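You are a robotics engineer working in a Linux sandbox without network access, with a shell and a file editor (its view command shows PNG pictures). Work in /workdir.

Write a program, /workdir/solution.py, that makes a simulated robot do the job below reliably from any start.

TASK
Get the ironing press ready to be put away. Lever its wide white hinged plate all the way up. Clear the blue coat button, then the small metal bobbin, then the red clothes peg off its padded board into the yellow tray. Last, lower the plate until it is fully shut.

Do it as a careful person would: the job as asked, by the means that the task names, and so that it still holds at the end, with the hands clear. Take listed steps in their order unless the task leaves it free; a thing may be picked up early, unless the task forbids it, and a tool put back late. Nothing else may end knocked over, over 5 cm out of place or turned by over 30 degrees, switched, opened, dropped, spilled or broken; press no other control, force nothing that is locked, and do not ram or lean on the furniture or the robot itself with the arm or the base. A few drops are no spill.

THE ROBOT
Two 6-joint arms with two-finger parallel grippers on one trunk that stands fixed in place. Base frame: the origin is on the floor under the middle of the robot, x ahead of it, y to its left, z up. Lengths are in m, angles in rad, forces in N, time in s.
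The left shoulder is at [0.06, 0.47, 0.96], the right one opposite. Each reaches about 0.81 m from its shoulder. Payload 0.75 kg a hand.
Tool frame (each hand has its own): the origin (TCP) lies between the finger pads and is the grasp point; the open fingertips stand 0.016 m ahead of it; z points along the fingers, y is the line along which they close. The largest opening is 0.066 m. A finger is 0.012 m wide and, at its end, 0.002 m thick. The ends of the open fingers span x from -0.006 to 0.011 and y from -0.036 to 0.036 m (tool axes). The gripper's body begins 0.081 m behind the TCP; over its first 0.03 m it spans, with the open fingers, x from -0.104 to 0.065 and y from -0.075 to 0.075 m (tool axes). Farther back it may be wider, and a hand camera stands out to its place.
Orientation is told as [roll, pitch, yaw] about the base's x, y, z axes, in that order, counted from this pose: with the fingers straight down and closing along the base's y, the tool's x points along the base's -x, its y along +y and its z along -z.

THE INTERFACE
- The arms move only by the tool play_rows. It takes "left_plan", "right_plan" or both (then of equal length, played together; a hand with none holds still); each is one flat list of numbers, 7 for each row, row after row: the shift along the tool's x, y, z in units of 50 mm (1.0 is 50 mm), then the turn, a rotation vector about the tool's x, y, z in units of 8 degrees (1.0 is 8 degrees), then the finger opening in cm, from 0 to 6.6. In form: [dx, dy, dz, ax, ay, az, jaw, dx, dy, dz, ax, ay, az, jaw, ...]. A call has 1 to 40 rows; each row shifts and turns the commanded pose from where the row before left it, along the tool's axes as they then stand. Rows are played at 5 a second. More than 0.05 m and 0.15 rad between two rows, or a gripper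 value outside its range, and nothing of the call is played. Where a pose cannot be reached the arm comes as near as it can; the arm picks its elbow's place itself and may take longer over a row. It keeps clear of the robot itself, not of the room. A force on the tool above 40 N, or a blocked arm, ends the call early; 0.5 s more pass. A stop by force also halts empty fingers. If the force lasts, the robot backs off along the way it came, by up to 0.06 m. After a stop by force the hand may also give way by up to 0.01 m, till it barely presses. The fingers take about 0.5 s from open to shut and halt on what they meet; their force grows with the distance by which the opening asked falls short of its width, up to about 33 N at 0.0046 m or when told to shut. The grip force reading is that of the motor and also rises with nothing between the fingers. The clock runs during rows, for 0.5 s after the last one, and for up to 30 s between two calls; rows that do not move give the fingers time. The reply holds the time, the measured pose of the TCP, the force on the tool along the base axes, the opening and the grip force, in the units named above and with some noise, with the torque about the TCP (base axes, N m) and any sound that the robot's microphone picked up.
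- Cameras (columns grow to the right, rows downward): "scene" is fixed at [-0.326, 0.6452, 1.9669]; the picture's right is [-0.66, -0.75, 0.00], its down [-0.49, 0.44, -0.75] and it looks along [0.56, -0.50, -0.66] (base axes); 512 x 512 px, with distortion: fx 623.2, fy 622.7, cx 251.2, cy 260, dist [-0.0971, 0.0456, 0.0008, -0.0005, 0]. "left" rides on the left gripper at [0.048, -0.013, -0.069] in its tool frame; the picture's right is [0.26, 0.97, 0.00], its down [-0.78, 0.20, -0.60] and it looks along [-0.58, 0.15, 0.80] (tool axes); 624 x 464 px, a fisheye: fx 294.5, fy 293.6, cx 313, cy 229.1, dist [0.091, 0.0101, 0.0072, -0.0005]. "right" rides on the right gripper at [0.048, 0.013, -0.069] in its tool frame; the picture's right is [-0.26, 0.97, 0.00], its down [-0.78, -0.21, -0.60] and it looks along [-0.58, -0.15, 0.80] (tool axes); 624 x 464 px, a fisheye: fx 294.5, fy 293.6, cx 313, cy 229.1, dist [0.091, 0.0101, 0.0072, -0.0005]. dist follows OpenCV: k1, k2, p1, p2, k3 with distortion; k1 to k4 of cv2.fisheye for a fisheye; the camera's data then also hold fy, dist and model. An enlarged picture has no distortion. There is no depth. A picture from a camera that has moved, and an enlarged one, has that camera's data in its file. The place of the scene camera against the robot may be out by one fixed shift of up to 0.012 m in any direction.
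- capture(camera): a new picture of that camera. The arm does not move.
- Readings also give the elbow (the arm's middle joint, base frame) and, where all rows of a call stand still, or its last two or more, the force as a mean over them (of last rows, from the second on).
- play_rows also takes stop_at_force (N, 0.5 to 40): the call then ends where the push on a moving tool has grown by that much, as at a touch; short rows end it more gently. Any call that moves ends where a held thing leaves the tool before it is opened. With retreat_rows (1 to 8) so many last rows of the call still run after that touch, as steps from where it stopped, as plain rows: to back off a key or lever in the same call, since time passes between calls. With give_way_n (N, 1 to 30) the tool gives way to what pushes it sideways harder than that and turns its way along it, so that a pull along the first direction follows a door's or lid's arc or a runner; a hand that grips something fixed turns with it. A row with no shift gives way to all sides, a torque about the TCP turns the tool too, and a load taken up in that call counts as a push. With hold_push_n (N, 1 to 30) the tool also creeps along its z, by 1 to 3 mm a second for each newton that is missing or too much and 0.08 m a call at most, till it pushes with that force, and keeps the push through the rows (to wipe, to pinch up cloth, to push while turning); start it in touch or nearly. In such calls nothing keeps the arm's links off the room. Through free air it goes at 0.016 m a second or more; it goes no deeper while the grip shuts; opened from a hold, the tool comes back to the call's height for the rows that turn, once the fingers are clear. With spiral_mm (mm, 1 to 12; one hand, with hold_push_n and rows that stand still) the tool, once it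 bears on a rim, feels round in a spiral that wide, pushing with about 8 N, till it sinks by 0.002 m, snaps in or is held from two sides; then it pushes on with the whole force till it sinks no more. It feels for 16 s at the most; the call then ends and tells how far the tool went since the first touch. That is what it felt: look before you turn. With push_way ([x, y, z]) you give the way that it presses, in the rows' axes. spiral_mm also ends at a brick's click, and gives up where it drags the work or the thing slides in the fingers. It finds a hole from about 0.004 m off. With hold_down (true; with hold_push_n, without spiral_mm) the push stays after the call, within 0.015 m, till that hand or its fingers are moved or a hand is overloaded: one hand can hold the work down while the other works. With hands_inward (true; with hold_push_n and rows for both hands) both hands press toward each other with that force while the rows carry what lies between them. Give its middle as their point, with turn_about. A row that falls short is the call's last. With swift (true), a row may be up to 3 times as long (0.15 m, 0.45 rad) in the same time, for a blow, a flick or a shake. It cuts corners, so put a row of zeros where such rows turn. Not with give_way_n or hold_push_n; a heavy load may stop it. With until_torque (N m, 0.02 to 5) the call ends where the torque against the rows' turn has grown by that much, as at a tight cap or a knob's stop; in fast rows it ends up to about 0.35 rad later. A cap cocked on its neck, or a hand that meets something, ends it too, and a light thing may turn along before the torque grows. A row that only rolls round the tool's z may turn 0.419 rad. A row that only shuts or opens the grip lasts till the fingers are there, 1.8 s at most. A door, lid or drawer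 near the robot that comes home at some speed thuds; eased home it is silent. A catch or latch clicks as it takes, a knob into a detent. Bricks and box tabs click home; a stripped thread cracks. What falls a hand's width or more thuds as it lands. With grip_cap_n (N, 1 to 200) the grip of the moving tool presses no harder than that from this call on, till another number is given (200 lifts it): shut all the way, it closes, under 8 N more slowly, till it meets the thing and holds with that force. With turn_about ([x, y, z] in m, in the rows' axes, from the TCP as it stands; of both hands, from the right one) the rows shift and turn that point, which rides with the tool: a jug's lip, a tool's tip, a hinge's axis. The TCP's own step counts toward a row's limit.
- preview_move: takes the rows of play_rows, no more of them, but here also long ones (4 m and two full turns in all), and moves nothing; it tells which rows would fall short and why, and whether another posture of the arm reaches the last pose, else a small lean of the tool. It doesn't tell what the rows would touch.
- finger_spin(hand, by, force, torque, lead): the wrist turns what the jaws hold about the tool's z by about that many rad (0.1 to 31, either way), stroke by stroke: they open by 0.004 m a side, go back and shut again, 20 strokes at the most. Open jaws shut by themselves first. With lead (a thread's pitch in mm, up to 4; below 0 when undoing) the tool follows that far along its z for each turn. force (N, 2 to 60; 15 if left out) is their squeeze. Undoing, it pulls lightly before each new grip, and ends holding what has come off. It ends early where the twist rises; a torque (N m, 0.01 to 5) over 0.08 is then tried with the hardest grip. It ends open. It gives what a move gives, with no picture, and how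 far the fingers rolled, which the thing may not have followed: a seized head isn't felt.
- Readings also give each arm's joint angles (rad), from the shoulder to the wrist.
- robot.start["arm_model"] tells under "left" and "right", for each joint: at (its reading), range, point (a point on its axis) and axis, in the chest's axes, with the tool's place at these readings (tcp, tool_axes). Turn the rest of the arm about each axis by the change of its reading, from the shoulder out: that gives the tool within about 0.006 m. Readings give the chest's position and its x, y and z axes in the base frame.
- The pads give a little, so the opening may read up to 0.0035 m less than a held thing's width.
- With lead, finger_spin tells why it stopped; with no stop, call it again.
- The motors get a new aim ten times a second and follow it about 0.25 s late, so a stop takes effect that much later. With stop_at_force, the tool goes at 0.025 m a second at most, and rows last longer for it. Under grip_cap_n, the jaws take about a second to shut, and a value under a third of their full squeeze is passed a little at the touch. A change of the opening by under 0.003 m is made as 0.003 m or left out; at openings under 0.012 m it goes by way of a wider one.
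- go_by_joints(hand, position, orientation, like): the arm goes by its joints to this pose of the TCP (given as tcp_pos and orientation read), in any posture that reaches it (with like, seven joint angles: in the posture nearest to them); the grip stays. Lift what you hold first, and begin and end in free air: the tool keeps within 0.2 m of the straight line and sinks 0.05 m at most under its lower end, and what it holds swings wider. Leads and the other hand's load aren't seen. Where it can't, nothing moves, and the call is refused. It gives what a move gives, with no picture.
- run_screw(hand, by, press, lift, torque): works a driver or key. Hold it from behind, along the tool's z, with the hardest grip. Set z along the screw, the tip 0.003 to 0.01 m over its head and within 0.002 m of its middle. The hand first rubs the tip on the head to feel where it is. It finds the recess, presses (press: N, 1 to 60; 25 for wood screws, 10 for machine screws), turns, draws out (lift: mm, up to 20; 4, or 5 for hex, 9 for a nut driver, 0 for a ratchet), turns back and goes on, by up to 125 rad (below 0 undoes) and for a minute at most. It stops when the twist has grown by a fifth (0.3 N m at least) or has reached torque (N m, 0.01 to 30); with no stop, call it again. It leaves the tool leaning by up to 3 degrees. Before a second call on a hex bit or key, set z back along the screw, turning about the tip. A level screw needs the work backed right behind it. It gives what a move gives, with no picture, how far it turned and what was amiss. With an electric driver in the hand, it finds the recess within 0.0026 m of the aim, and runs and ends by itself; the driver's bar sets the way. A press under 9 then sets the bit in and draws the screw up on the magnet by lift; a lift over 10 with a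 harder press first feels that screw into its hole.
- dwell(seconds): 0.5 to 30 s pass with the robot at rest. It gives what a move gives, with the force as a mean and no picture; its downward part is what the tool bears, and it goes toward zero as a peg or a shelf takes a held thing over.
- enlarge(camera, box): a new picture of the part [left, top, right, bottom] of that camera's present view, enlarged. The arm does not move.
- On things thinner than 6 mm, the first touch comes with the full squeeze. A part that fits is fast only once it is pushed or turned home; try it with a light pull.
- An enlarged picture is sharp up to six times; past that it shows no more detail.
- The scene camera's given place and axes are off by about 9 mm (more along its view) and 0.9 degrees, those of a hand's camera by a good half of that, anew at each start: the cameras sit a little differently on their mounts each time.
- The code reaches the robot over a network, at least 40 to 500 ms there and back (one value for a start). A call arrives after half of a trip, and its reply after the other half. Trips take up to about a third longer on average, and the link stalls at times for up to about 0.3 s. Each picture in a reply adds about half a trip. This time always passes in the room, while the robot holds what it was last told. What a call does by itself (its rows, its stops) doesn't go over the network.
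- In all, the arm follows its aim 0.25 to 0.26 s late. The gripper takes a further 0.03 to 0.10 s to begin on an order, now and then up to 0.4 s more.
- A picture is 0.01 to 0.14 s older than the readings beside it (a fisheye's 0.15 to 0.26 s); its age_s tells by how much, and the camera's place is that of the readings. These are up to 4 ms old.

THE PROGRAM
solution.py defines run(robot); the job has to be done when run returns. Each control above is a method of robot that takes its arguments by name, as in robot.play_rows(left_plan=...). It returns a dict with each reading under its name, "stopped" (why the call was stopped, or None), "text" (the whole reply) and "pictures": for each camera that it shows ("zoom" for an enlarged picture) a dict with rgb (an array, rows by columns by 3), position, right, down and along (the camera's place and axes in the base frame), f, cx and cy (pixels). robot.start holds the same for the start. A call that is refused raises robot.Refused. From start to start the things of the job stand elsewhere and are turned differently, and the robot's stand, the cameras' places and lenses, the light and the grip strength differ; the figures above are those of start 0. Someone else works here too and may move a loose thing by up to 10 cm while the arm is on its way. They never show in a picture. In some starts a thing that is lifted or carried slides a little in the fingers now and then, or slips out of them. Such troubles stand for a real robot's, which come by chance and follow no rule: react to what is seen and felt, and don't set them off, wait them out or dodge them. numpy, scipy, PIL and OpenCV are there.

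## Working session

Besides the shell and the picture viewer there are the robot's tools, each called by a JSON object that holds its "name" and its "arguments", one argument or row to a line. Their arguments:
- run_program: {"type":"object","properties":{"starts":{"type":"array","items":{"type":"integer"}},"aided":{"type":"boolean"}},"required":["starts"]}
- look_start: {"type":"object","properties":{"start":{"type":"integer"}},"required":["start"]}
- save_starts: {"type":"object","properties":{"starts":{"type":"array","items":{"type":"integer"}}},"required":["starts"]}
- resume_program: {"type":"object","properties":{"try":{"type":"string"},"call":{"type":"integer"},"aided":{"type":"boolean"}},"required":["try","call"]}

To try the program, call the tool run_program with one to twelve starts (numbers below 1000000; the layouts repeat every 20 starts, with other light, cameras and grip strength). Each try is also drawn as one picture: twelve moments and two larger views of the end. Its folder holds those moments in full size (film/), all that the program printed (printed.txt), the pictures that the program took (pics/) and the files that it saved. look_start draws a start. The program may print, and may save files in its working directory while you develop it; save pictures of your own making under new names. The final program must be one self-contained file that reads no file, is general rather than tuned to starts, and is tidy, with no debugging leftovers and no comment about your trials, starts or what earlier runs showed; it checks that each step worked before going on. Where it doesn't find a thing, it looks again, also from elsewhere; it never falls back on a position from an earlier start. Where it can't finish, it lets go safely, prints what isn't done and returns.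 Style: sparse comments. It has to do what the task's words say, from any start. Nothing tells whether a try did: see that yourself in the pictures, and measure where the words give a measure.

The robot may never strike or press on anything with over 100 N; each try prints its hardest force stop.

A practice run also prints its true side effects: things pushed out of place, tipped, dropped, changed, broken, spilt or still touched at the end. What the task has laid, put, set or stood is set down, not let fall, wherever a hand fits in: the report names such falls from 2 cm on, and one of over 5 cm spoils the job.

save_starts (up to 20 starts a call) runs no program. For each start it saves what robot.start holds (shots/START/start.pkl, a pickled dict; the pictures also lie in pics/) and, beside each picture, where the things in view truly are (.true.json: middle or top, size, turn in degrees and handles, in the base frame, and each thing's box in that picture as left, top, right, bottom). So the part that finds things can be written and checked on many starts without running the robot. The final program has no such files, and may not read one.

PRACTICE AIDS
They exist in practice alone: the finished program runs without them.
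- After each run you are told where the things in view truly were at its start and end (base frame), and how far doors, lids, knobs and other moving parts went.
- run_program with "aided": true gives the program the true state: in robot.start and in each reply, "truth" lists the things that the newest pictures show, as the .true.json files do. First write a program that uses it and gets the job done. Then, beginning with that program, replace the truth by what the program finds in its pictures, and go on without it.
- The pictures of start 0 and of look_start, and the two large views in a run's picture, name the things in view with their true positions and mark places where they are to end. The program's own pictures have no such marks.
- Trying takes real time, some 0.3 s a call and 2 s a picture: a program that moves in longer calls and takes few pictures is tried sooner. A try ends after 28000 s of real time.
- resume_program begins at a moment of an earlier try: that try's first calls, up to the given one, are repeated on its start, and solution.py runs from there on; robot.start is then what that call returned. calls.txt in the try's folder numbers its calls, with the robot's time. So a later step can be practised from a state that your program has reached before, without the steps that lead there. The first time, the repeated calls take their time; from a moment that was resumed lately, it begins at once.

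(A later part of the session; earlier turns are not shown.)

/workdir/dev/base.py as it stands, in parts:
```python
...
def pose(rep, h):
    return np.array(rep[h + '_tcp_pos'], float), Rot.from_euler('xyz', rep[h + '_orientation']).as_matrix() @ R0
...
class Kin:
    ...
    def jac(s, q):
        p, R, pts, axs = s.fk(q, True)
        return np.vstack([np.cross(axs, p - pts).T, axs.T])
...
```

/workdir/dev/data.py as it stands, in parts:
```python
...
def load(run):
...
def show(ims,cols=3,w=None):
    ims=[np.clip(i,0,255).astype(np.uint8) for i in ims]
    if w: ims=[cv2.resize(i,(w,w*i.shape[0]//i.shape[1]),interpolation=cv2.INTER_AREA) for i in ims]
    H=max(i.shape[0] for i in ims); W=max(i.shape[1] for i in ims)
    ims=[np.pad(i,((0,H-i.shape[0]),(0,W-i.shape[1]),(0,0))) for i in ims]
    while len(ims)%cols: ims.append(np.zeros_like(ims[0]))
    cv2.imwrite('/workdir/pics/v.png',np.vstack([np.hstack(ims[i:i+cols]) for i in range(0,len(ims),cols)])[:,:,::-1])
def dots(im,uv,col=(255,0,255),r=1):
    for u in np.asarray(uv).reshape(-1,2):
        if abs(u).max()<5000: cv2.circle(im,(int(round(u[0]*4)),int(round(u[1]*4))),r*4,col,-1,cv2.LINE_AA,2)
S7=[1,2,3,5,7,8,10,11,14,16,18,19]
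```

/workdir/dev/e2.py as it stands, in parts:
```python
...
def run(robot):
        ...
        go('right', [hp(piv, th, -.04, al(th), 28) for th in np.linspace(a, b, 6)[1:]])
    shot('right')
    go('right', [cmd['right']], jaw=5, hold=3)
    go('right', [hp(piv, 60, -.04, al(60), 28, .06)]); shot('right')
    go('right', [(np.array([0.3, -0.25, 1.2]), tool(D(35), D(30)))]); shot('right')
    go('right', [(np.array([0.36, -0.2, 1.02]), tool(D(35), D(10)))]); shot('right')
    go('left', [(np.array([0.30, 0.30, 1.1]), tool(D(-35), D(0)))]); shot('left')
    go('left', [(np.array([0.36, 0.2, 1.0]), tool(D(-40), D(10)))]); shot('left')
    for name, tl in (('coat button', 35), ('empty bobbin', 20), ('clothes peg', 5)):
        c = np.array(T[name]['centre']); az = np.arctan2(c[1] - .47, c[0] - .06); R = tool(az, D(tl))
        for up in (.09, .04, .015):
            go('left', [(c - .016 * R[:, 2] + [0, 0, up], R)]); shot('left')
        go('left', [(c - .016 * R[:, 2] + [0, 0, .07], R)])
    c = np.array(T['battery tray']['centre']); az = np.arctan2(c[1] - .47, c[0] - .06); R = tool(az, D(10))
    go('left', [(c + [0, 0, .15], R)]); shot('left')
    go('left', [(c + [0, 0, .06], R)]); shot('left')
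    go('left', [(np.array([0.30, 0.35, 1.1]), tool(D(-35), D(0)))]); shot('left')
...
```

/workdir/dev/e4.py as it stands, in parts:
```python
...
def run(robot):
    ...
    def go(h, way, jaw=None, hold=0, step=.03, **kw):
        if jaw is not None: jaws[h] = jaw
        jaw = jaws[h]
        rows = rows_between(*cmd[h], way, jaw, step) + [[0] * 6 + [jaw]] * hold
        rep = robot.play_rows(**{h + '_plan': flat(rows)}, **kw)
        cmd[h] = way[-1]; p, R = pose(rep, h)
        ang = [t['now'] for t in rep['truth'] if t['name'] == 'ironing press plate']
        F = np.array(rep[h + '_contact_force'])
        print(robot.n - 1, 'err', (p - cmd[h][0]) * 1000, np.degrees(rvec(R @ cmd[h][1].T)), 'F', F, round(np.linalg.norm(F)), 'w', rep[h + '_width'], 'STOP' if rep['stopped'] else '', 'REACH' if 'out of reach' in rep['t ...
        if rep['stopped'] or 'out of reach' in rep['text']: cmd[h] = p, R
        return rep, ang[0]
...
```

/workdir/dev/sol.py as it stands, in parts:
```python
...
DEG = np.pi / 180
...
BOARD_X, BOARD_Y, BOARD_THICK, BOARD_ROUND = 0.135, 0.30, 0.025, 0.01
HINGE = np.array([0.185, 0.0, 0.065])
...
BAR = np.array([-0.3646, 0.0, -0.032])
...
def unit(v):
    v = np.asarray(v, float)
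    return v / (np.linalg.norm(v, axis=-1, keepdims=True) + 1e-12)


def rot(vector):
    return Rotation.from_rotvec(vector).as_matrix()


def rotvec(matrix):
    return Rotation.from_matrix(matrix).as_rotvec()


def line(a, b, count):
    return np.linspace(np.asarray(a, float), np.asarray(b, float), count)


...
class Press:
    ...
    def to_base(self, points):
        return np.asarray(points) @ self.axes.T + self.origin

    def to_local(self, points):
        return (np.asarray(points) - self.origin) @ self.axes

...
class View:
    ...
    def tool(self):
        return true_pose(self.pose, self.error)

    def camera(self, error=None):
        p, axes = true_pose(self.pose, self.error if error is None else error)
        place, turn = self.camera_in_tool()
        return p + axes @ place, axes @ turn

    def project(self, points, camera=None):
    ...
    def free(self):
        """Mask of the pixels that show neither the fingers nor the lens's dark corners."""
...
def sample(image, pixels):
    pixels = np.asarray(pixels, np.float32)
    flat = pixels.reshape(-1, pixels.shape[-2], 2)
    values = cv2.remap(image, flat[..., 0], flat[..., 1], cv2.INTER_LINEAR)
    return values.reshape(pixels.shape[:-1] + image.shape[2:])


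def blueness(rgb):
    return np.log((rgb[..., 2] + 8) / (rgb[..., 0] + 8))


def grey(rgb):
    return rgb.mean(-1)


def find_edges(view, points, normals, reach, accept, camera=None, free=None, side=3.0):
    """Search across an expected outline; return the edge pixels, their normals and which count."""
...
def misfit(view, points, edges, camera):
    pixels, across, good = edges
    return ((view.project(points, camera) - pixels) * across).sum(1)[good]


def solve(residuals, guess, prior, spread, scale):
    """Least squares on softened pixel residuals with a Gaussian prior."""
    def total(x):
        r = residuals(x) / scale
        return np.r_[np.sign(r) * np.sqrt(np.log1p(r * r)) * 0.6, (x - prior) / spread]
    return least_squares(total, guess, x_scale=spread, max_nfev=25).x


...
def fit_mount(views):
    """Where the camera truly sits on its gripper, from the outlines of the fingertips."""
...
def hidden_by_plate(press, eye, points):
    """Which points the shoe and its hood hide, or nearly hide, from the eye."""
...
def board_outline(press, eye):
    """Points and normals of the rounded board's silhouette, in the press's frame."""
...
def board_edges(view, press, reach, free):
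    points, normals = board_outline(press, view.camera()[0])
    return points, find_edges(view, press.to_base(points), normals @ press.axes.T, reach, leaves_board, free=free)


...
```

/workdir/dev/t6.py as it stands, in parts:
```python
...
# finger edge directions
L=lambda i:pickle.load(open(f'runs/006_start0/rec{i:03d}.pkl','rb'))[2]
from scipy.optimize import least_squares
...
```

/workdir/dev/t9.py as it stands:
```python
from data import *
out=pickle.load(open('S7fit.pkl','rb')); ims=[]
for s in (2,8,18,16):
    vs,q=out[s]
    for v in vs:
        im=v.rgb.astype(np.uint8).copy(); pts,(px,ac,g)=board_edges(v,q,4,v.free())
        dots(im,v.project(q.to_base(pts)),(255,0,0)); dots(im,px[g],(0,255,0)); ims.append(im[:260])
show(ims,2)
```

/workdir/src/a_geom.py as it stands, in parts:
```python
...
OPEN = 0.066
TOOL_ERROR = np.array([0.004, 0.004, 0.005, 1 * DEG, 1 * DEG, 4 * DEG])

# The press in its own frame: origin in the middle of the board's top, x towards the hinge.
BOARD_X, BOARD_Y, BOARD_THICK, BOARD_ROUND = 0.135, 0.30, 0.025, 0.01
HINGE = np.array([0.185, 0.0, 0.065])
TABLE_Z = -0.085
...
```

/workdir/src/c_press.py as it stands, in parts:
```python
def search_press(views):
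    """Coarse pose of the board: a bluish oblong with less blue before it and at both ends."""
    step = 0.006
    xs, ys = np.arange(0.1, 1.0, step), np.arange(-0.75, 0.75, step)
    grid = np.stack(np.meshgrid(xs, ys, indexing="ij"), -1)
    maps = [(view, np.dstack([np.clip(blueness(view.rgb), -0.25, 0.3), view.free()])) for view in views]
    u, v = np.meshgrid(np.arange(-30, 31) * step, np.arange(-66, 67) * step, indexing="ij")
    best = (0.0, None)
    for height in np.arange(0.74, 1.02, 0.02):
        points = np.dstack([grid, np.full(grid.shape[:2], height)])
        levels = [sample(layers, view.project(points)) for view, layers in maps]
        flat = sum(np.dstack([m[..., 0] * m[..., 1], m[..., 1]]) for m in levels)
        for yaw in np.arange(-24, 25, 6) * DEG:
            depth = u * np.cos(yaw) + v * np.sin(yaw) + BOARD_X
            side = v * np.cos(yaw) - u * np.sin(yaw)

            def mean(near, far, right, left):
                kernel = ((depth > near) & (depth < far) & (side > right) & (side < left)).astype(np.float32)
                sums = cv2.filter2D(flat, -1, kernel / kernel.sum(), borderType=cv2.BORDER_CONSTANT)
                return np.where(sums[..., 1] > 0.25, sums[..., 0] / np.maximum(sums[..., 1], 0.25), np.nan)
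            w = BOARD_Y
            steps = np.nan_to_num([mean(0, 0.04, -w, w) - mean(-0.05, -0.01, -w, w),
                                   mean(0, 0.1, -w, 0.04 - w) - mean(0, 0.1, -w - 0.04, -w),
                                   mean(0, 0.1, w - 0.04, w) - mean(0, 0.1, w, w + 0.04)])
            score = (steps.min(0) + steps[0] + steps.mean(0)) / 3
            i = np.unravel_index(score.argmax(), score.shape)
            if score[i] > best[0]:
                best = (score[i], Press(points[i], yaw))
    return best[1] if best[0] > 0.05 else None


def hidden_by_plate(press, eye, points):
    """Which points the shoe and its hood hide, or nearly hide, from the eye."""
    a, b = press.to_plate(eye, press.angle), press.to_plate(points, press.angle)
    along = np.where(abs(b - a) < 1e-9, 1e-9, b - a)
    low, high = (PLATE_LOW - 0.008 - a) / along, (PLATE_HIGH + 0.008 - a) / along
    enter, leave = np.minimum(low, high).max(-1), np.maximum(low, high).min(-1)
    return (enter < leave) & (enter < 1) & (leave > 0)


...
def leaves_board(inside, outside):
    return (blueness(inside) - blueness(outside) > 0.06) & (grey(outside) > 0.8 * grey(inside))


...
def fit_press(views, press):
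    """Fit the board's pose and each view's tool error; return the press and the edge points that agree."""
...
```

View /workdir/pics/v.png

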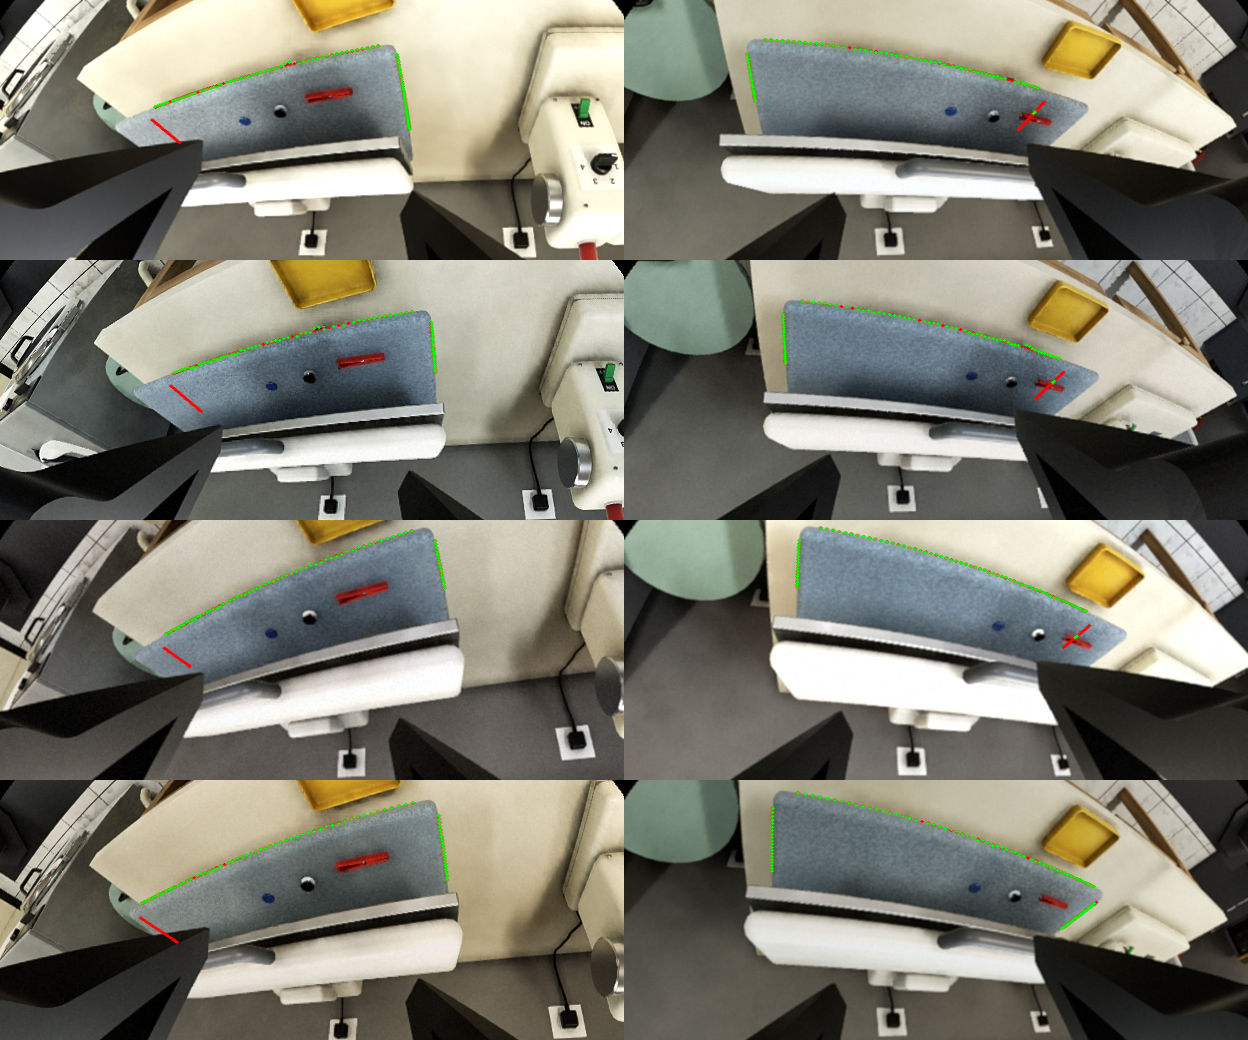

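```bash
cd /workdir && python - <<'E'
s=open('src/c_press.py').read()
a=s.index('def search_press'); b=s.index('def hidden_by_plate')
s=s[:a]+'''def search_press(views):
    """Coarse pose of the board: a bluish oblong with less blue before it and at both ends."""
    step, w = 0.008, BOARD_Y
    strips = [(0, 0.04, -w, w), (0, 0.1, -w, 0.04 - w), (0, 0.1, w - 0.04, w),
              (-0.05, -0.01, -w, w), (0, 0.1, -w - 0.04, -w), (0, 0.1, w, w + 0.04)]
    layers = [np.dstack([np.clip(blueness(v.rgb), -0.25, 0.3), np.ones(v.rgb.shape[:2])]) * v.free()[..., None]
              for v in views]
    grid = np.stack(np.meshgrid(np.arange(0.0, 1.0, step), np.arange(-0.9, 0.9, step), [0.0], indexing="ij"), -1)[:, :, 0]
    best = (0.04, None)
    for height in np.arange(0.74, 1.02, 0.02):
        for yaw in np.arange(-24, 25, 6) * DEG:
            points = Press(Z * height, yaw).to_base(grid)
            score = 0
            for view, layer in zip(views, layers):
                sums = cv2.integral(sample(layer, view.project(points)))
                means = np.array([strip_mean(sums, np.round(np.array(strip) / step).astype(int)) for strip in strips])
                steps = np.nan_to_num(means[:3] - means[3:])
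                score = score + (steps.min(0) + 2 * steps.mean(0)) / (3 * len(views))
            i = np.unravel_index(score.argmax(), score.shape)
            if score[i] > best[0]:
                best = (score[i], Press(points[i] + rot(Z * yaw) @ X * BOARD_X, yaw))
    return best[1]


def strip_mean(sums, strip):
    """Mean of the seen values in a box of these offsets around every cell of an integral image."""
    rows, columns = (np.clip(np.arange(n - 1) + ends[:, None], 0, n - 1)
                     for n, ends in zip(sums.shape, strip.reshape(2, 2)))
    band = sums[rows[1]] - sums[rows[0]]
    total, seen = np.moveaxis(band[:, columns[1]] - band[:, columns[0]], -1, 0)
    return np.where(seen > 0.25 * np.prod(strip[1::2] - strip[::2]), total / np.maximum(seen, 1), np.nan)


'''+s[b:]
s=s.replace("(grey(outside) > 0.8 * grey(inside))","(grey(outside) > 0.5 * grey(inside))")
open('src/c_press.py','w').write(s)
E
cat > dev/t10.py <<'E'
from data import *
out={}
for s in S7:
    d=load('007_start%d'%s); vs=[d[3],d[4]]
    for v in vs: v.mount=fit_mount([d[v.hand],v])[0]
    t=time.time(); p=search_press(vs); t1=time.time()
    tr=np.array(d[3].truth['ironing press plate']['pivot'])-HINGE
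    p.angle=25*DEG
    q,n=fit_press(vs,p)
    print(s,(p.origin-tr)*1000,round(p.yaw/DEG),'|',(q.origin-tr)*1000,round(q.yaw/DEG,1),n,'L',np.r_[vs[0].error[:3]*1000,vs[0].error[3:]/DEG],'R',np.r_[vs[1].error[:3]*1000,vs[1].error[3:]/DEG],'%.1f %.1f'%(t1-t,time.time()-t1))
    out[s]=vs,q
pickle.dump(out,open('S7fit.pkl','wb'))
E
cd dev && python t10.py && python t9.py
```

```text
1 [-14.  12.  15.] 0 | [-13.4  10.8  -4.6] 2.4 160 L [ 1.9  2.4  2.1 -1.6 -0.3  1.7] R [-1.9 -2.4 -1.9  0.1  1.1 -3.4] 1.4 0.1
2 [ 0.  6. -5.] 0 | [-3.  -1.  -5.4] 0.4 186 L [ 0.7  2.4  0.3 -1.4  0.5 -1.7] R [-0.7 -2.3 -0.3  0.7  0.4  1.6] 1.3 0.1
3 [ -1.5   7.8 -25. ] 6 | [-13.5   9.9  -9.6] 2.7 178 L [ 1.2 -0.   0.7 -0.8 -0.2 -0.8] R [-1.1  0.  -0.9 -0.4 -0.8  2.4] 1.3 0.1
5 [-24.   6.  15.] 0 | [ -2.4  -9.8 -15.2] -1.1 189 L [-1.5 -0.  -1.8  0.1  1.   0.3] R [ 1.3  0.1  2.1  1.2 -1.9 -1.4] 1.3 0.1
7 [18. -6. -5.] 0 | [ 13.6 -12.3   8.3] -2.3 183 L [-0.9  2.8 -5.  -0.1  2.  -0.8] R [ 1.  -2.8  4.8  0.8 -0.8  2.4] 1.3 0.1
8 [  80.   -4. -125.] 0 | [  69.6  -14.6 -105.5] -0.5 148 L [-0.  -0.6 -0.1 -0.4  0.3  0.8] R [ 0.1  0.7 -0.1  0.2 -0.2  1.6] 1.3 0.1
10 [-24.  26.  15.] 0 | [-20.6  18.9   2.9] 1.8 165 L [ 0.9 -0.2  0.7 -0.8 -0.3 -1.2] R [-0.9  0.3 -0.6  0.3  0.7 -2.5] 1.3 0.1
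11 [ 18.4 -11.4  -5. ] -6 | [  8.9 -10.   -1.5] -1.6 180 L [ 0.5  0.6  0.5  0.1 -0.4  0.4] R [-0.5 -0.6 -0.5 -0.3  0.3 -2. ] 1.4 0.1
14 [10. 22. -5.] 0 | [ 2.4 15.1 10.3] 0.3 168 L [-1.9 -1.  -1.6  1.6 -0.1 -2.6] R [ 1.9  1.   1.5  0.2 -0.4  1.1] 1.4 0.1
16 [ 2. -4. 35.] 0 | [13.6 -7.8  5.4] -1.0 178 L [ 0.8  1.2 -3.2 -0.3  0.7  4.7] R [-0.9 -1.2  3.5 -0.7 -0.2 -1.4] 1.3 0.1
18 [10. 36. 15.] 0 | [3.5 7.7 2.7] 1.5 168 L [-2.4  3.3  1.3  0.   0.8  4.2] R [ 2.4 -3.1 -1.2  1.8  0.9 -2.9] 1.3 0.1
19 [ 18.  -4. -25.] 0 | [ 5.9 -1.9 -5.3] -0.6 172 L [ 0.4 -2.1 -0.4  0.9 -0.6 -0.9] R [-0.3  2.1  0.2 -1.2 -0.7  0.5] 1.4 0.1
```

View /workdir/pics/v.png

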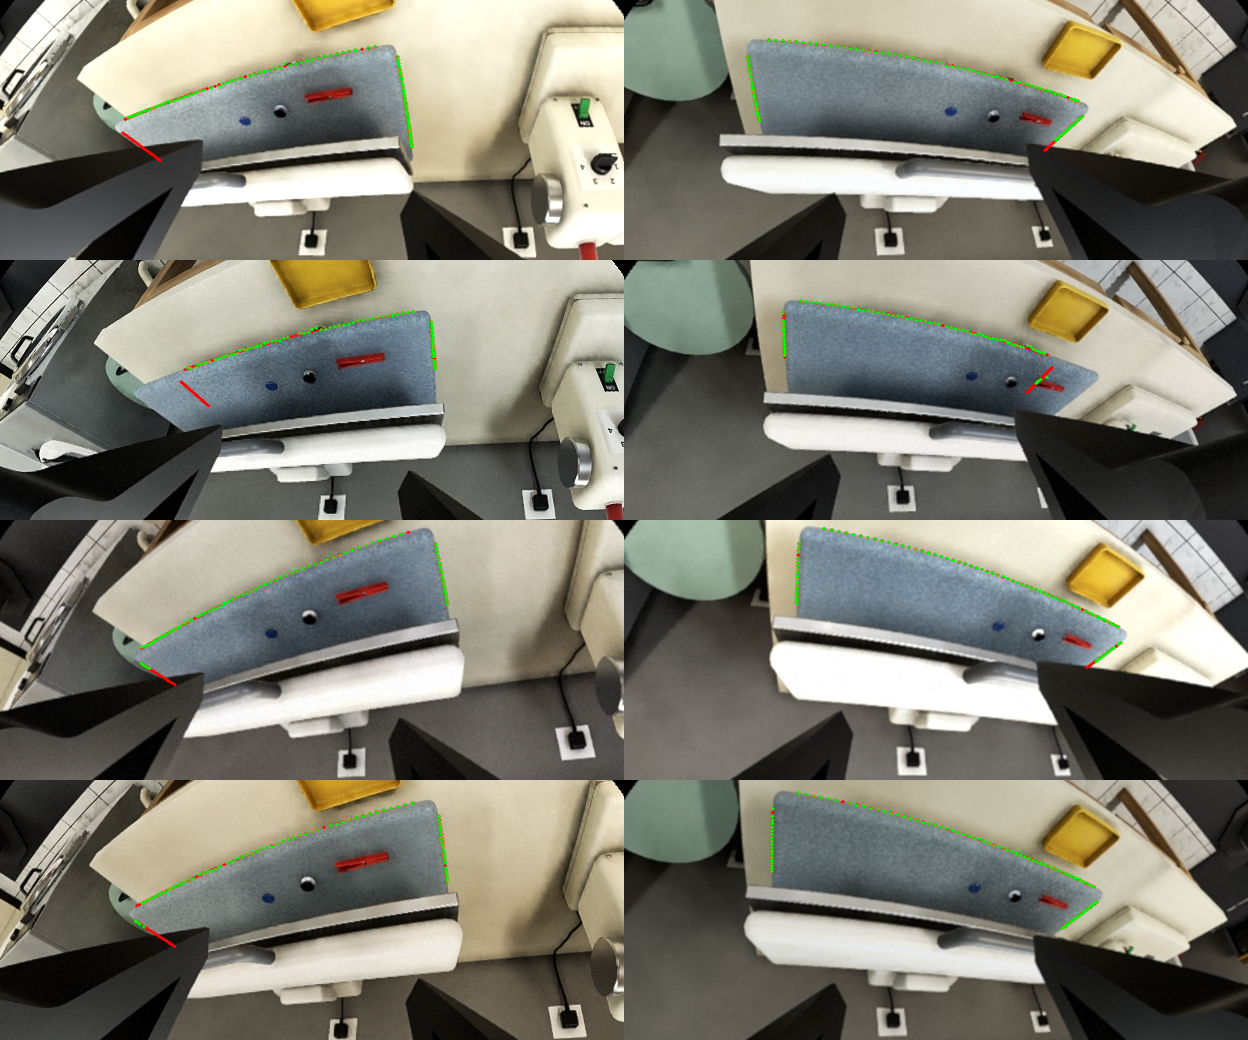

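```bash
cd /workdir && python - <<'E'
s=open('src/c_press.py').read()
s=s.replace("""                steps = np.nan_to_num(means[:3] - means[3:])
                score = score + (steps.min(0) + 2 * steps.mean(0)) / (3 * len(views))
""","""                score = score + np.tanh(np.nan_to_num(means[:3] - means[3:]) / 0.15).mean(0) / len(views)
""").replace("best = (0.04, None)","best = (0.4, None)")
open('src/c_press.py','w').write(s)
E
cd dev && python t10.py
```

```text
1 [-14.  12.  15.] 0 | [-13.4  10.8  -4.6] 2.4 160 L [ 1.9  2.4  2.1 -1.6 -0.3  1.7] R [-1.9 -2.4 -1.9  0.1  1.1 -3.4] 1.4 0.1
2 [ 0.  6. -5.] 0 | [-3.  -1.  -5.4] 0.4 186 L [ 0.7  2.4  0.3 -1.4  0.5 -1.7] R [-0.7 -2.3 -0.3  0.7  0.4  1.6] 1.4 0.1
3 [ -1.5   7.8 -25. ] 6 | [-13.5   9.9  -9.6] 2.7 178 L [ 1.2 -0.   0.7 -0.8 -0.2 -0.8] R [-1.1  0.  -0.9 -0.4 -0.8  2.4] 1.4 0.1
5 [-24.   6.  15.] 0 | [ -2.4  -9.8 -15.2] -1.1 189 L [-1.5 -0.  -1.8  0.1  1.   0.3] R [ 1.3  0.1  2.1  1.2 -1.9 -1.4] 1.3 0.1
7 [ -4.2 -20.5  35. ] -6 | [ 13.5 -12.7   8.9] -2.5 182 L [-0.9  2.9 -4.7 -0.1  1.9 -0.6] R [ 0.8 -3.   5.   0.8 -0.8  2.6] 1.3 0.1
8 [-8. -4. -5.] 0 | [-0.2 -5.8 -5.9] -0.2 178 L [ 0.4  2.   0.4 -1.4  0.5  0.2] R [-0.4 -2.  -0.4  0.9 -0.1  1.3] 1.3 0.1
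10 [-34.2  17.6  15. ] -6 | [-20.8  18.5   3.2] 1.6 167 L [ 1.  -0.2  0.8 -0.8 -0.4 -1. ] R [-1.1  0.2 -0.7  0.3  0.7 -2.3] 1.3 0.1
11 [ 10.4 -10.5  -5. ] -6 | [ 8.8 -9.9 -1.5] -1.6 181 L [ 0.5  0.6  0.5  0.1 -0.4  0.4] R [-0.5 -0.6 -0.5 -0.3  0.3 -2. ] 1.3 0.1
14 [ 26.  30. -25.] 0 | [ 2.5 15.  10. ] 0.3 170 L [-1.9 -1.  -1.6  1.6 -0.1 -2.6] R [ 2.   1.1  1.3  0.2 -0.4  1.1] 1.3 0.1
16 [ 2. -4. 35.] 0 | [13.6 -7.8  5.4] -1.0 178 L [ 0.8  1.2 -3.2 -0.3  0.7  4.7] R [-0.9 -1.2  3.5 -0.7 -0.2 -1.4] 1.3 0.1
18 [-6. 20. 35.] 0 | [3.4 7.5 2.8] 1.5 168 L [-2.4  3.3  1.4  0.1  0.8  4.3] R [ 2.3 -3.2 -1.   1.8  0.9 -2.9] 1.4 0.1
19 [ 18.  -4. -25.] 0 | [ 5.9 -1.9 -5.3] -0.6 172 L [ 0.4 -2.1 -0.4  0.9 -0.6 -0.9] R [-0.3  2.1  0.2 -1.2 -0.7  0.5] 1.4 0.1
```

```bash
cd /workdir/dev && cat > ba.py <<'E'
from data import *
import sol
out=pickle.load(open('S7fit.pkl','rb'))
def cyl(press,eye,a,b,r,n):
    core=line(a,b,n); nn=unit(np.cross(np.subtract(b,a),core-eye)); return np.r_[core+r*nn,core-r*nn],np.r_[nn,-nn]
def blob(v,guess,test,R=14):
    u=v.project(guess); x0,y0=int(u[0])-2*R,int(u[1])-2*R
    if min(x0,y0)<0: return None
    m=test(v.rgb[y0:y0+4*R,x0:x0+4*R]).astype(np.uint8); n,l,st,c=cv2.connectedComponentsWithStats(m)
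    if n<2: return None
    return c[1+st[1:,4].argmax()]+[x0,y0]
isblue=lambda r:(np.log((r[...,2]+8)/(r[...,0]+8))>0.75)&(r[...,2]>50)
def setdims(d):
    sol.BOARD_X,sol.BOARD_Y,sol.BOARD_THICK,sol.BOARD_ROUND=d[:4]
dims=np.array([.14,.30,.022,.008,.009]); V=[]
for s,(vs,q) in out.items():
    T=vs[0].truth; piv=np.array(T['ironing press plate']['pivot'])
    for v in vs:
        c=v.camera(); P=Press(piv-[.18,0,.065],0,25*DEG)
        # carry the fitted relative pose over to the true press
        tp,tR=v.tool(); tp2=piv-[.185,0,.065]+q.to_local(tp); tR2=q.axes.T@tR
        v.error=np.r_[tp2-v.pose[0],rotvec(v.pose[1].T@tR2)]
        v.P=P; v.piv=piv; v.s=s; v.mask=v.free(); v.bt=np.array(T['coat button']['centre'])+[0,0,.0005]
        v.bu=blob(v,v.bt,isblue); V.append(v)
sol.HINGE=np.array([.18,0,.065])
def model(v,d,cam):
    setdims(d); seen=v.P.to_local(cam[0]); h=sol.hidden_by_plate; sol.hidden_by_plate=lambda p,e,x:np.zeros(len(x),bool)
    pts,nn=sol.board_outline(v.P,cam[0]); sol.hidden_by_plate=h
    a=v.P.from_plate if 0 else (lambda p:v.piv+rot(Y*25*DEG)@p)
    b,bn=cyl(None,cam[0],a(BAR-Y*.05),a(BAR+Y*.05),d[4],15)
    return v.P.to_base(pts),nn,b,bn
def bar_ok(i,o): return (grey(o)>1.2*grey(i))&(grey(o)>150)
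for it,(reach,sc) in enumerate(((8,3),(5,1),(4,.6),(3,.5))):
    for v in V:
        p,n,b,bn=model(v,dims,v.camera()); e=find_edges(v,p,n,reach,leaves_board,free=v.mask)
        v.e=(e[0],e[1],e[2]&~sol.hidden_by_plate(v.P,v.camera()[0],p)); v.b=find_edges(v,b,bn,reach,bar_ok,free=v.mask,side=2)
    def res1(v,d,e):
        cam=v.camera(e); p,n,b,bn=model(v,d,cam)
        r=np.r_[misfit(v,p,v.e,cam),misfit(v,b,v.b,cam),(v.project(v.bt,cam)-v.bu)*3 if v.bu is not None else []]/sc
        return np.r_[np.sign(r)*np.sqrt(np.log1p(r*r)),e/np.r_[[.02]*3,[.1]*3]]
    def res(x): return np.concatenate([res1(v,x[:5],x[5+6*i:11+6*i]) for i,v in enumerate(V)]+[(x[:5]-[.14,.3,.022,.008,.009])/.003])
    x0=np.r_[dims,np.concatenate([v.error for v in V])]
    from scipy.sparse import lil_matrix
    L=[len(res1(v,dims,v.error)) for v in V]; S=lil_matrix((sum(L)+5,len(x0))); S[:,:5]=1
    for i in range(len(V)): S[sum(L[:i]):sum(L[:i+1]),5+6*i:11+6*i]=1
    x=least_squares(res,x0,jac_sparsity=S,x_scale='jac',max_nfev=20).x; dims=x[:5]
    for i,v in enumerate(V): v.error=x[5+6*i:11+6*i]
    print(dims*1000, np.median(abs(res(x)))*sc)
for v in V: print(v.s,v.hand[0],v.error[:3]*1000,v.error[3:]/DEG,'mount',v.mount[:3]*1000,v.mount[3:]/DEG,v.e[2].sum(),v.b[2].sum(),v.bu is not None)
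pickle.dump(V,open('S7ba.pkl','wb'))
E
time python ba.py
```

```text
[140.4 299.9  22.1   8.2   9.1] 0.1729353847804756
[140.8 301.   22.    7.7   9.3] 0.14516907954373254
[140.9 302.3  22.3   7.6   9.4] 0.13332794396643824
[141.2 303.2  22.2   7.6   9.5] 0.12190357804404285
1 l [ 0.2 -0.4  8.7] [-2.6 -2.5  4.8] mount [ 4.7  0.7 -1.4] [-0.2  0.1  0.1] 72 0 True
1 r [  6.4 -10.2   6.1] [ 0.4  1.6 -1.1] mount [-3.1 -2.6  2.3] [ 0.   0.2 -0.1] 90 2 True
2 l [2.1 7.3 4. ] [-1.5  0.1 -1.2] mount [-6.1  2.9  5.7] [-0.   0.1  0.1] 93 0 True
2 r [-1.3 -6.6  7.2] [0.5 0.1 1.8] mount [-3.5  0.4 -2.2] [-0.1 -0.   0.1] 93 27 True
3 l [-1.5 -2.3 14.1] [-1.8 -2.   2.3] mount [ 4.8  3.2 -6.6] [-0.1  0.1  0.1] 79 9 True
3 r [ 0.4 -3.9  7.8] [ 0.6 -1.4  4.5] mount [ 2.9  0.1 -8.5] [ 0.2  0.  -0.4] 100 10 True
5 l [1.7 5.4 7. ] [-0.4  1.3 -0.7] mount [-0.1  4.7  3.9] [-0.1  0.1  0.1] 93 0 True
5 r [-2.6 -1.  15.9] [ 0.9 -3.  -2.7] mount [ 1.1  2.  -2.1] [ 0.3  0.1 -0.6] 96 20 True
7 l [-2.2 17.9 -5.4] [ 1.5  4.3 -3.8] mount [-4.1  1.5  2.1] [ 0.   0.2 -0.1] 82 4 True
7 r [-7.4 -4.2  2.2] [-0.3 -0.9  0.5] mount [-6.1  2.1  1.8] [-0.   0.   0.1] 92 0 True
8 l [1.3 8.4 1. ] [-1.8  0.5  0.1] mount [ 3.2 -1.6 -0.2] [ 0.1  0.2 -0. ] 78 1 True
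8 r [-1.7 -3.5  8.1] [ 0.4 -0.3  1.1] mount [-1.9  5.6 -4.8] [ 0.3  0.1 -0.5] 94 9 True
10 l [-10.1  -5.5   7. ] [-0.9 -3.8  1.6] mount [ 4.5  2.3 -7.3] [ 0.2  0.1 -0.4] 87 14 True
10 r [  7.5 -11.2   2.7] [ 1.3  0.9 -0.9] mount [-4.   0.5  9.3] [ 0.1  0.  -0.1] 92 1 True
11 l [-2.   8.5  4.2] [ 0.6  1.2 -1.6] mount [-1.3 -0.2  4.9] [-0.1  0.1  0.2] 92 0 True
11 r [-2.7 -5.3  6.4] [-2.   0.7 -3. ] mount [1.2 0.3 1.9] [ 0.1  0.1 -0.1] 86 13 True
14 l [-15.4  -5.5   4.2] [ 2.3 -0.7 -2.2] mount [-2.4  1.8  4. ] [ 0.1  0.2 -0.1] 89 0 True
14 r [  3.5 -10.8   6. ] [-0.1  1.5  2. ] mount [ 0.8 -2.7 -4.8] [-0.3 -0.   0.4] 86 7 True
16 l [-3.3 13.4 -2.9] [1.1 2.2 3.1] mount [-4.   2.   6.7] [ 0.  -0.  -0.1] 79 1 True
16 r [-5.1 -4.9  5.8] [-2.4  0.7 -1.8] mount [-0.8  1.8  2.9] [ 0.   0.1 -0. ] 91 6 True
18 l [-4.5  6.2  2.8] [0.8 0.6 5.6] mount [0.3 3.5 0.9] [-0.3  0.3  0.3] 80 4 True
18 r [  5.9 -12.6   3.9] [ 0.8  2.5 -0.9] mount [-2.8 -2.9 -1.2] [-0.2 -0.   0.2] 85 1 True
19 l [ 2.4  2.8 15.6] [ 2.   1.1 -2.1] mount [-4.5  0.3  0.7] [-0.2  0.1  0.5] 75 0 True
19 r [-3.8 -3.7 10.9] [-2.  -0.4  0.2] mount [-4.2 -2.   0.9] [-0.2  0.1  0.2] 89 6 True
real	0m6.887s
user	0m6.793s
sys	0m0.264s
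```

```bash
cd /workdir && python - <<'E'
s=open('src/a_geom.py').read()
s=s.replace("= 0.135, 0.30, 0.025, 0.01","= 0.14, 0.30, 0.022, 0.008").replace("[0.185, 0.0, 0.065]","[0.18, 0.0, 0.065]")
s=s.replace("np.array([0.004, 0.004, 0.005, 1 * DEG, 1 * DEG, 4 * DEG])","np.array([0.005, 0.005, 0.005, 1.6 * DEG, 1.8 * DEG, 2.6 * DEG])")
open('src/a_geom.py','w').write(s)
E
cd dev && cat > t11.py <<'E'
from data import *
import base
d=load('003_start0'); d6=load('006_start0')
piv=np.array([.76,.01,.95]); ims=[]
for h in ('left','right'):
    K=base.Kin(d['start'],h); vs=[(k,v) for k,v in d.items() if k!='start' and v.hand==h and v.dist is not None]
    m=fit_mount([v for k,v in vs[:4]])[0]; err=np.zeros(6)
    for k,v in vs:
        if isinstance(k,str): continue
        v.mount=m; P=Press(piv-HINGE,0,v.truth.get('ironing press plate',{'now':45})['now']*DEG); mask=v.free(); v.error=err.copy()
        for reach,sc in ((24,8),(12,3),(6,1),(3,.5)):
            pts,e=board_edges(v,P,reach,mask)
            f=lambda x: misfit(v,P.to_base(pts),e,v.camera(x))
            v.error=solve(f,v.error,err,TOOL_ERROR*2,sc)
        J=np.array([(f(v.error+np.eye(6)[i]*1e-5)-f(v.error))/1e-5 for i in range(6)]).T
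        C=np.linalg.inv(J.T@J/1.5**2+np.diag(1/(2*TOOL_ERROR)**2)); sd=np.sqrt(np.diag(C))
        q=np.array(v.rep[h+'_joint angles'])[K.idx]
        dq=np.linalg.solve(K.jac(q),np.r_[v.error[:3],v.pose[1]@v.error[3:]])
        n=np.sum(abs(f(v.error))<1)
        if n>60: err=v.error
        print(h[0],k,n,v.pose[0]*1000,'e',v.error[:3]*1000,v.error[3:]/DEG,'sd',np.r_[sd[:3]*1000,sd[3:]/DEG],'dq',dq/DEG)
        im=v.rgb.astype(np.uint8).copy(); dots(im,v.project(P.to_base(pts)),(255,0,0)); dots(im,e[0][e[2]],(0,255,0)); cv2.putText(im,str(k),(5,30),0,1,(255,255,0),2); ims.append(im)
show(ims[:20],4,400)
E
python t11.py
```

```text
l 1 25 [ 300.7  470.6 1157.5] e [0.7 0.  0.4] [ 0.5 -0.6 -2.4] sd [ 9.2 10.   9.8  3.   1.6  1.6] dq [-0.4 -0.2  0.1  0.5 -0.5  2.2]
l 29 92 [ 298.5  302.  1102.1] e [-3.2 -0.3  0.3] [ 0.5 -1.2 -2.6] sd [1.3 2.2 9.6 0.6 0.8 0.3] dq [ 0.1 -1.3  1.2  0.5 -1.1  2.8]
l 31 67 [360.5 202.1 999.9] e [-2.2  1.5  0. ] [ 0.6 -1.1 -2.8] sd [1.8 3.  5.  0.3 0.6 0.3] dq [-0.3 -1.2  1.6  0.7 -1.6  2.3]
l 33 73 [430.3 121.5 993.1] e [-2.3  0.1  2.5] [ 0.4 -1.3 -3.2] sd [0.4 2.5 2.9 0.3 0.4 0.2] dq [ 0.  -1.2  1.6  0.5 -1.7  3. ]
l 35 71 [436.1 107.  993.7] e [-2.6  0.8  3.6] [ 0.5 -1.1 -3.2] sd [0.4 2.3 3.6 0.4 0.5 0.2] dq [-0.  -1.2  1.4  0.6 -1.2  2.9]
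l 37 64 [443.7  85.4 987.4] e [ 0.4 -1.8  5.8] [ 0.4 -2.1 -3.4] sd [0.5 6.1 7.5 0.9 1.  0.4] dq [-0.1 -1.1  1.1  0.6 -2.2  3. ]
l 40 49 [449.9  83.1 989.1] e [-2.5  1.4  3.9] [ 0.4 -1.1 -3. ] sd [0.9 6.3 7.7 1.  1.  0.4] dq [-0.1 -1.3  1.7  0.5 -1.4  2.7]
l 42 38 [484.4  96.5 952. ] e [-3.4 -3.8  6.3] [ 0.6 -0.3 -3.6] sd [1.7 5.8 7.5 1.1 1.3 0.4] dq [ 0.3 -0.4 -0.4  0.5  0.6  3.7]
l 44 34 [500.9 105.2 930.3] e [-2.3 -1.5  6.1] [ 0.9 -0.3 -3.5] sd [ 2.1 10.   7.6  1.2  1.6  0.5] dq [-0.1 -0.6 -0.   1.2  0.4  2.8]
l 47 61 [468.2 174.4 957.2] e [-2.7  0.6  1.3] [ 0.6 -1.3 -2.6] sd [0.5 2.  1.9 0.3 0.4 0.2] dq [-0.2 -1.6  2.5  0.7 -2.1  2.3]
l 49 51 [482.8 187.4 935. ] e [-2.6  1.2  1.3] [ 0.6 -1.2 -2.7] sd [0.3 1.5 1.7 0.3 0.3 0.1] dq [-0.2 -1.5  2.3  0.7 -2.   2.3]
l 51 43 [491.4 195.7 922.6] e [-2.4  2.8 -0.2] [ 0.6 -1.6 -2.3] sd [0.3 1.7 1.6 0.3 0.3 0.2] dq [-0.4 -1.8  3.2  0.7 -2.9  1.7]
l 54 33 [370.2 245.4 954.8] e [-1.8 -0.2  1.4] [ 0.5 -1.1 -3. ] sd [4.2 2.6 8.4 0.9 0.9 0.6] dq [-0.1 -0.9  1.   0.5 -1.2  2.7]
l 56 31 [372.4 244.3 876.8] e [-2.1  0.5  1.1] [ 0.9 -1.1 -1.8] sd [7.9 9.9 5.6 0.8 0.6 1.2] dq [-0.4 -1.   1.3  1.4 -1.4  0.4]
l 58 80 [ 298.3  349.3 1092.5] e [-3.2 -0.6  2.2] [ 0.6 -1.  -2.6] sd [1.5 3.1 9.3 0.7 0.7 0.3] dq [-0.1 -1.1  0.5  0.7 -0.4  2.5]
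l 67 8 [ 299.   350.  1097.1] e [-1.9 -0.6  3. ] [-0.6 -1.2  1.1] sd [ 9.  10.   9.6  2.7  2.4  2. ] dq [ 0.6 -1.   0.3 -0.4 -0.6 -0.6]
r 2 25 [ 300.6 -470.  1158.4] e [-0.3  0.  -0.2] [-0.1  0.2  0.6] sd [9.1 9.6 9.8 1.1 1.6 0.6] dq [-0.1  0.1 -0.   0.1  0.2  0.5]
r 4 51 [ 250.5 -297.4 1148.3] e [ 0.2 -0.1  0.1] [0.4 0.2 0.3] sd [9.3 5.6 9.6 1.2 1.2 0.4] dq [ 0.3  0.2 -0.2 -0.4  0.3  0.6]
r 6 75 [ 247.8 -200.8 1195.9] e [ 0.3 -2.2  0.5] [ 0.1 -0.   0.3] sd [9.5 6.6 9.6 0.9 1.3 0.5] dq [-0.2 -0.3  0.1 -0.   0.1  0.1]
r 8 39 [ 317.6  -84.7 1120.9] e [ 0.4 -2.1  0.7] [ 0.  -0.4 -0.1] sd [7.2 9.8 8.3 0.9 1.  0.9] dq [-0.3 -0.5  0.5 -0.1 -0.7 -0.1]
r 10 32 [ 374.3  -56.2 1089. ] e [-0.6 -2.4  0.1] [ 0.2 -0.2 -0.1] sd [6.3 9.9 8.8 1.1 1.  1.1] dq [-0.1 -0.5  0.7 -0.9 -0.3  0.8]
r 12 22 [ 413.7  -32.1 1071.1] e [ 1.3 -3.  -1. ] [-1.1  1.1 -1.5] sd [5.7 9.8 9.2 1.3 1.  1.2] dq [-0.1 -0.  -0.6  3.8  0.8 -5.1]
r 14 20 [ 415.3  -30.7 1072.6] e [ 0.  -2.1  0.4] [-0.  -0.3  0.2] sd [8.  9.9 9.8 2.2 2.6 3.1] dq [-0.3 -0.4  0.5 -0.2 -0.6  0.3]
r 20 30 [ 484.1  -16.5 1176.6] e [-0.7 -2.8  0.7] [-0.3  0.1  0.2] sd [7.4 9.8 9.7 1.3 0.7 1.2] dq [-0.2 -0.4  0.3  0.5  0.3 -0.3]
r 23 9 [ 492.   -24.6 1187.7] e [-0.6 -2.2  0.6] [-0.3  0.   1.1] sd [ 8.9 10.  10.   2.   2.3  3.5] dq [-0.2 -0.3  0.2  0.4  0.3  0.7]
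r 25 145 [ 297.  -250.5 1203.3] e [-3.7 -1.8 -0.5] [ 0.2 -0.4  0.1] sd [1.3 2.7 4.2 0.2 0.4 0.1] dq [ 0.6 -1.   1.  -0.6 -0.4  0.7]
r 27 59 [ 355.3 -202.  1029.5] e [-2.4 -2.1  2.5] [0.1 0.  0.1] sd [1.8 3.  8.4 0.6 0.9 0.4] dq [ 0.1 -0.6  0.2 -0.1  0.4  0.2]
r 66 14 [399.7 -29.9 969.8] e [-1.3 -1.8  1.4] [ 0.8 -0.4 -0.6] sd [ 7.5 10.   8.6  2.6  3.2  2.4] dq [ 0.  -0.3  0.9 -1.9  0.6  1.2]
```

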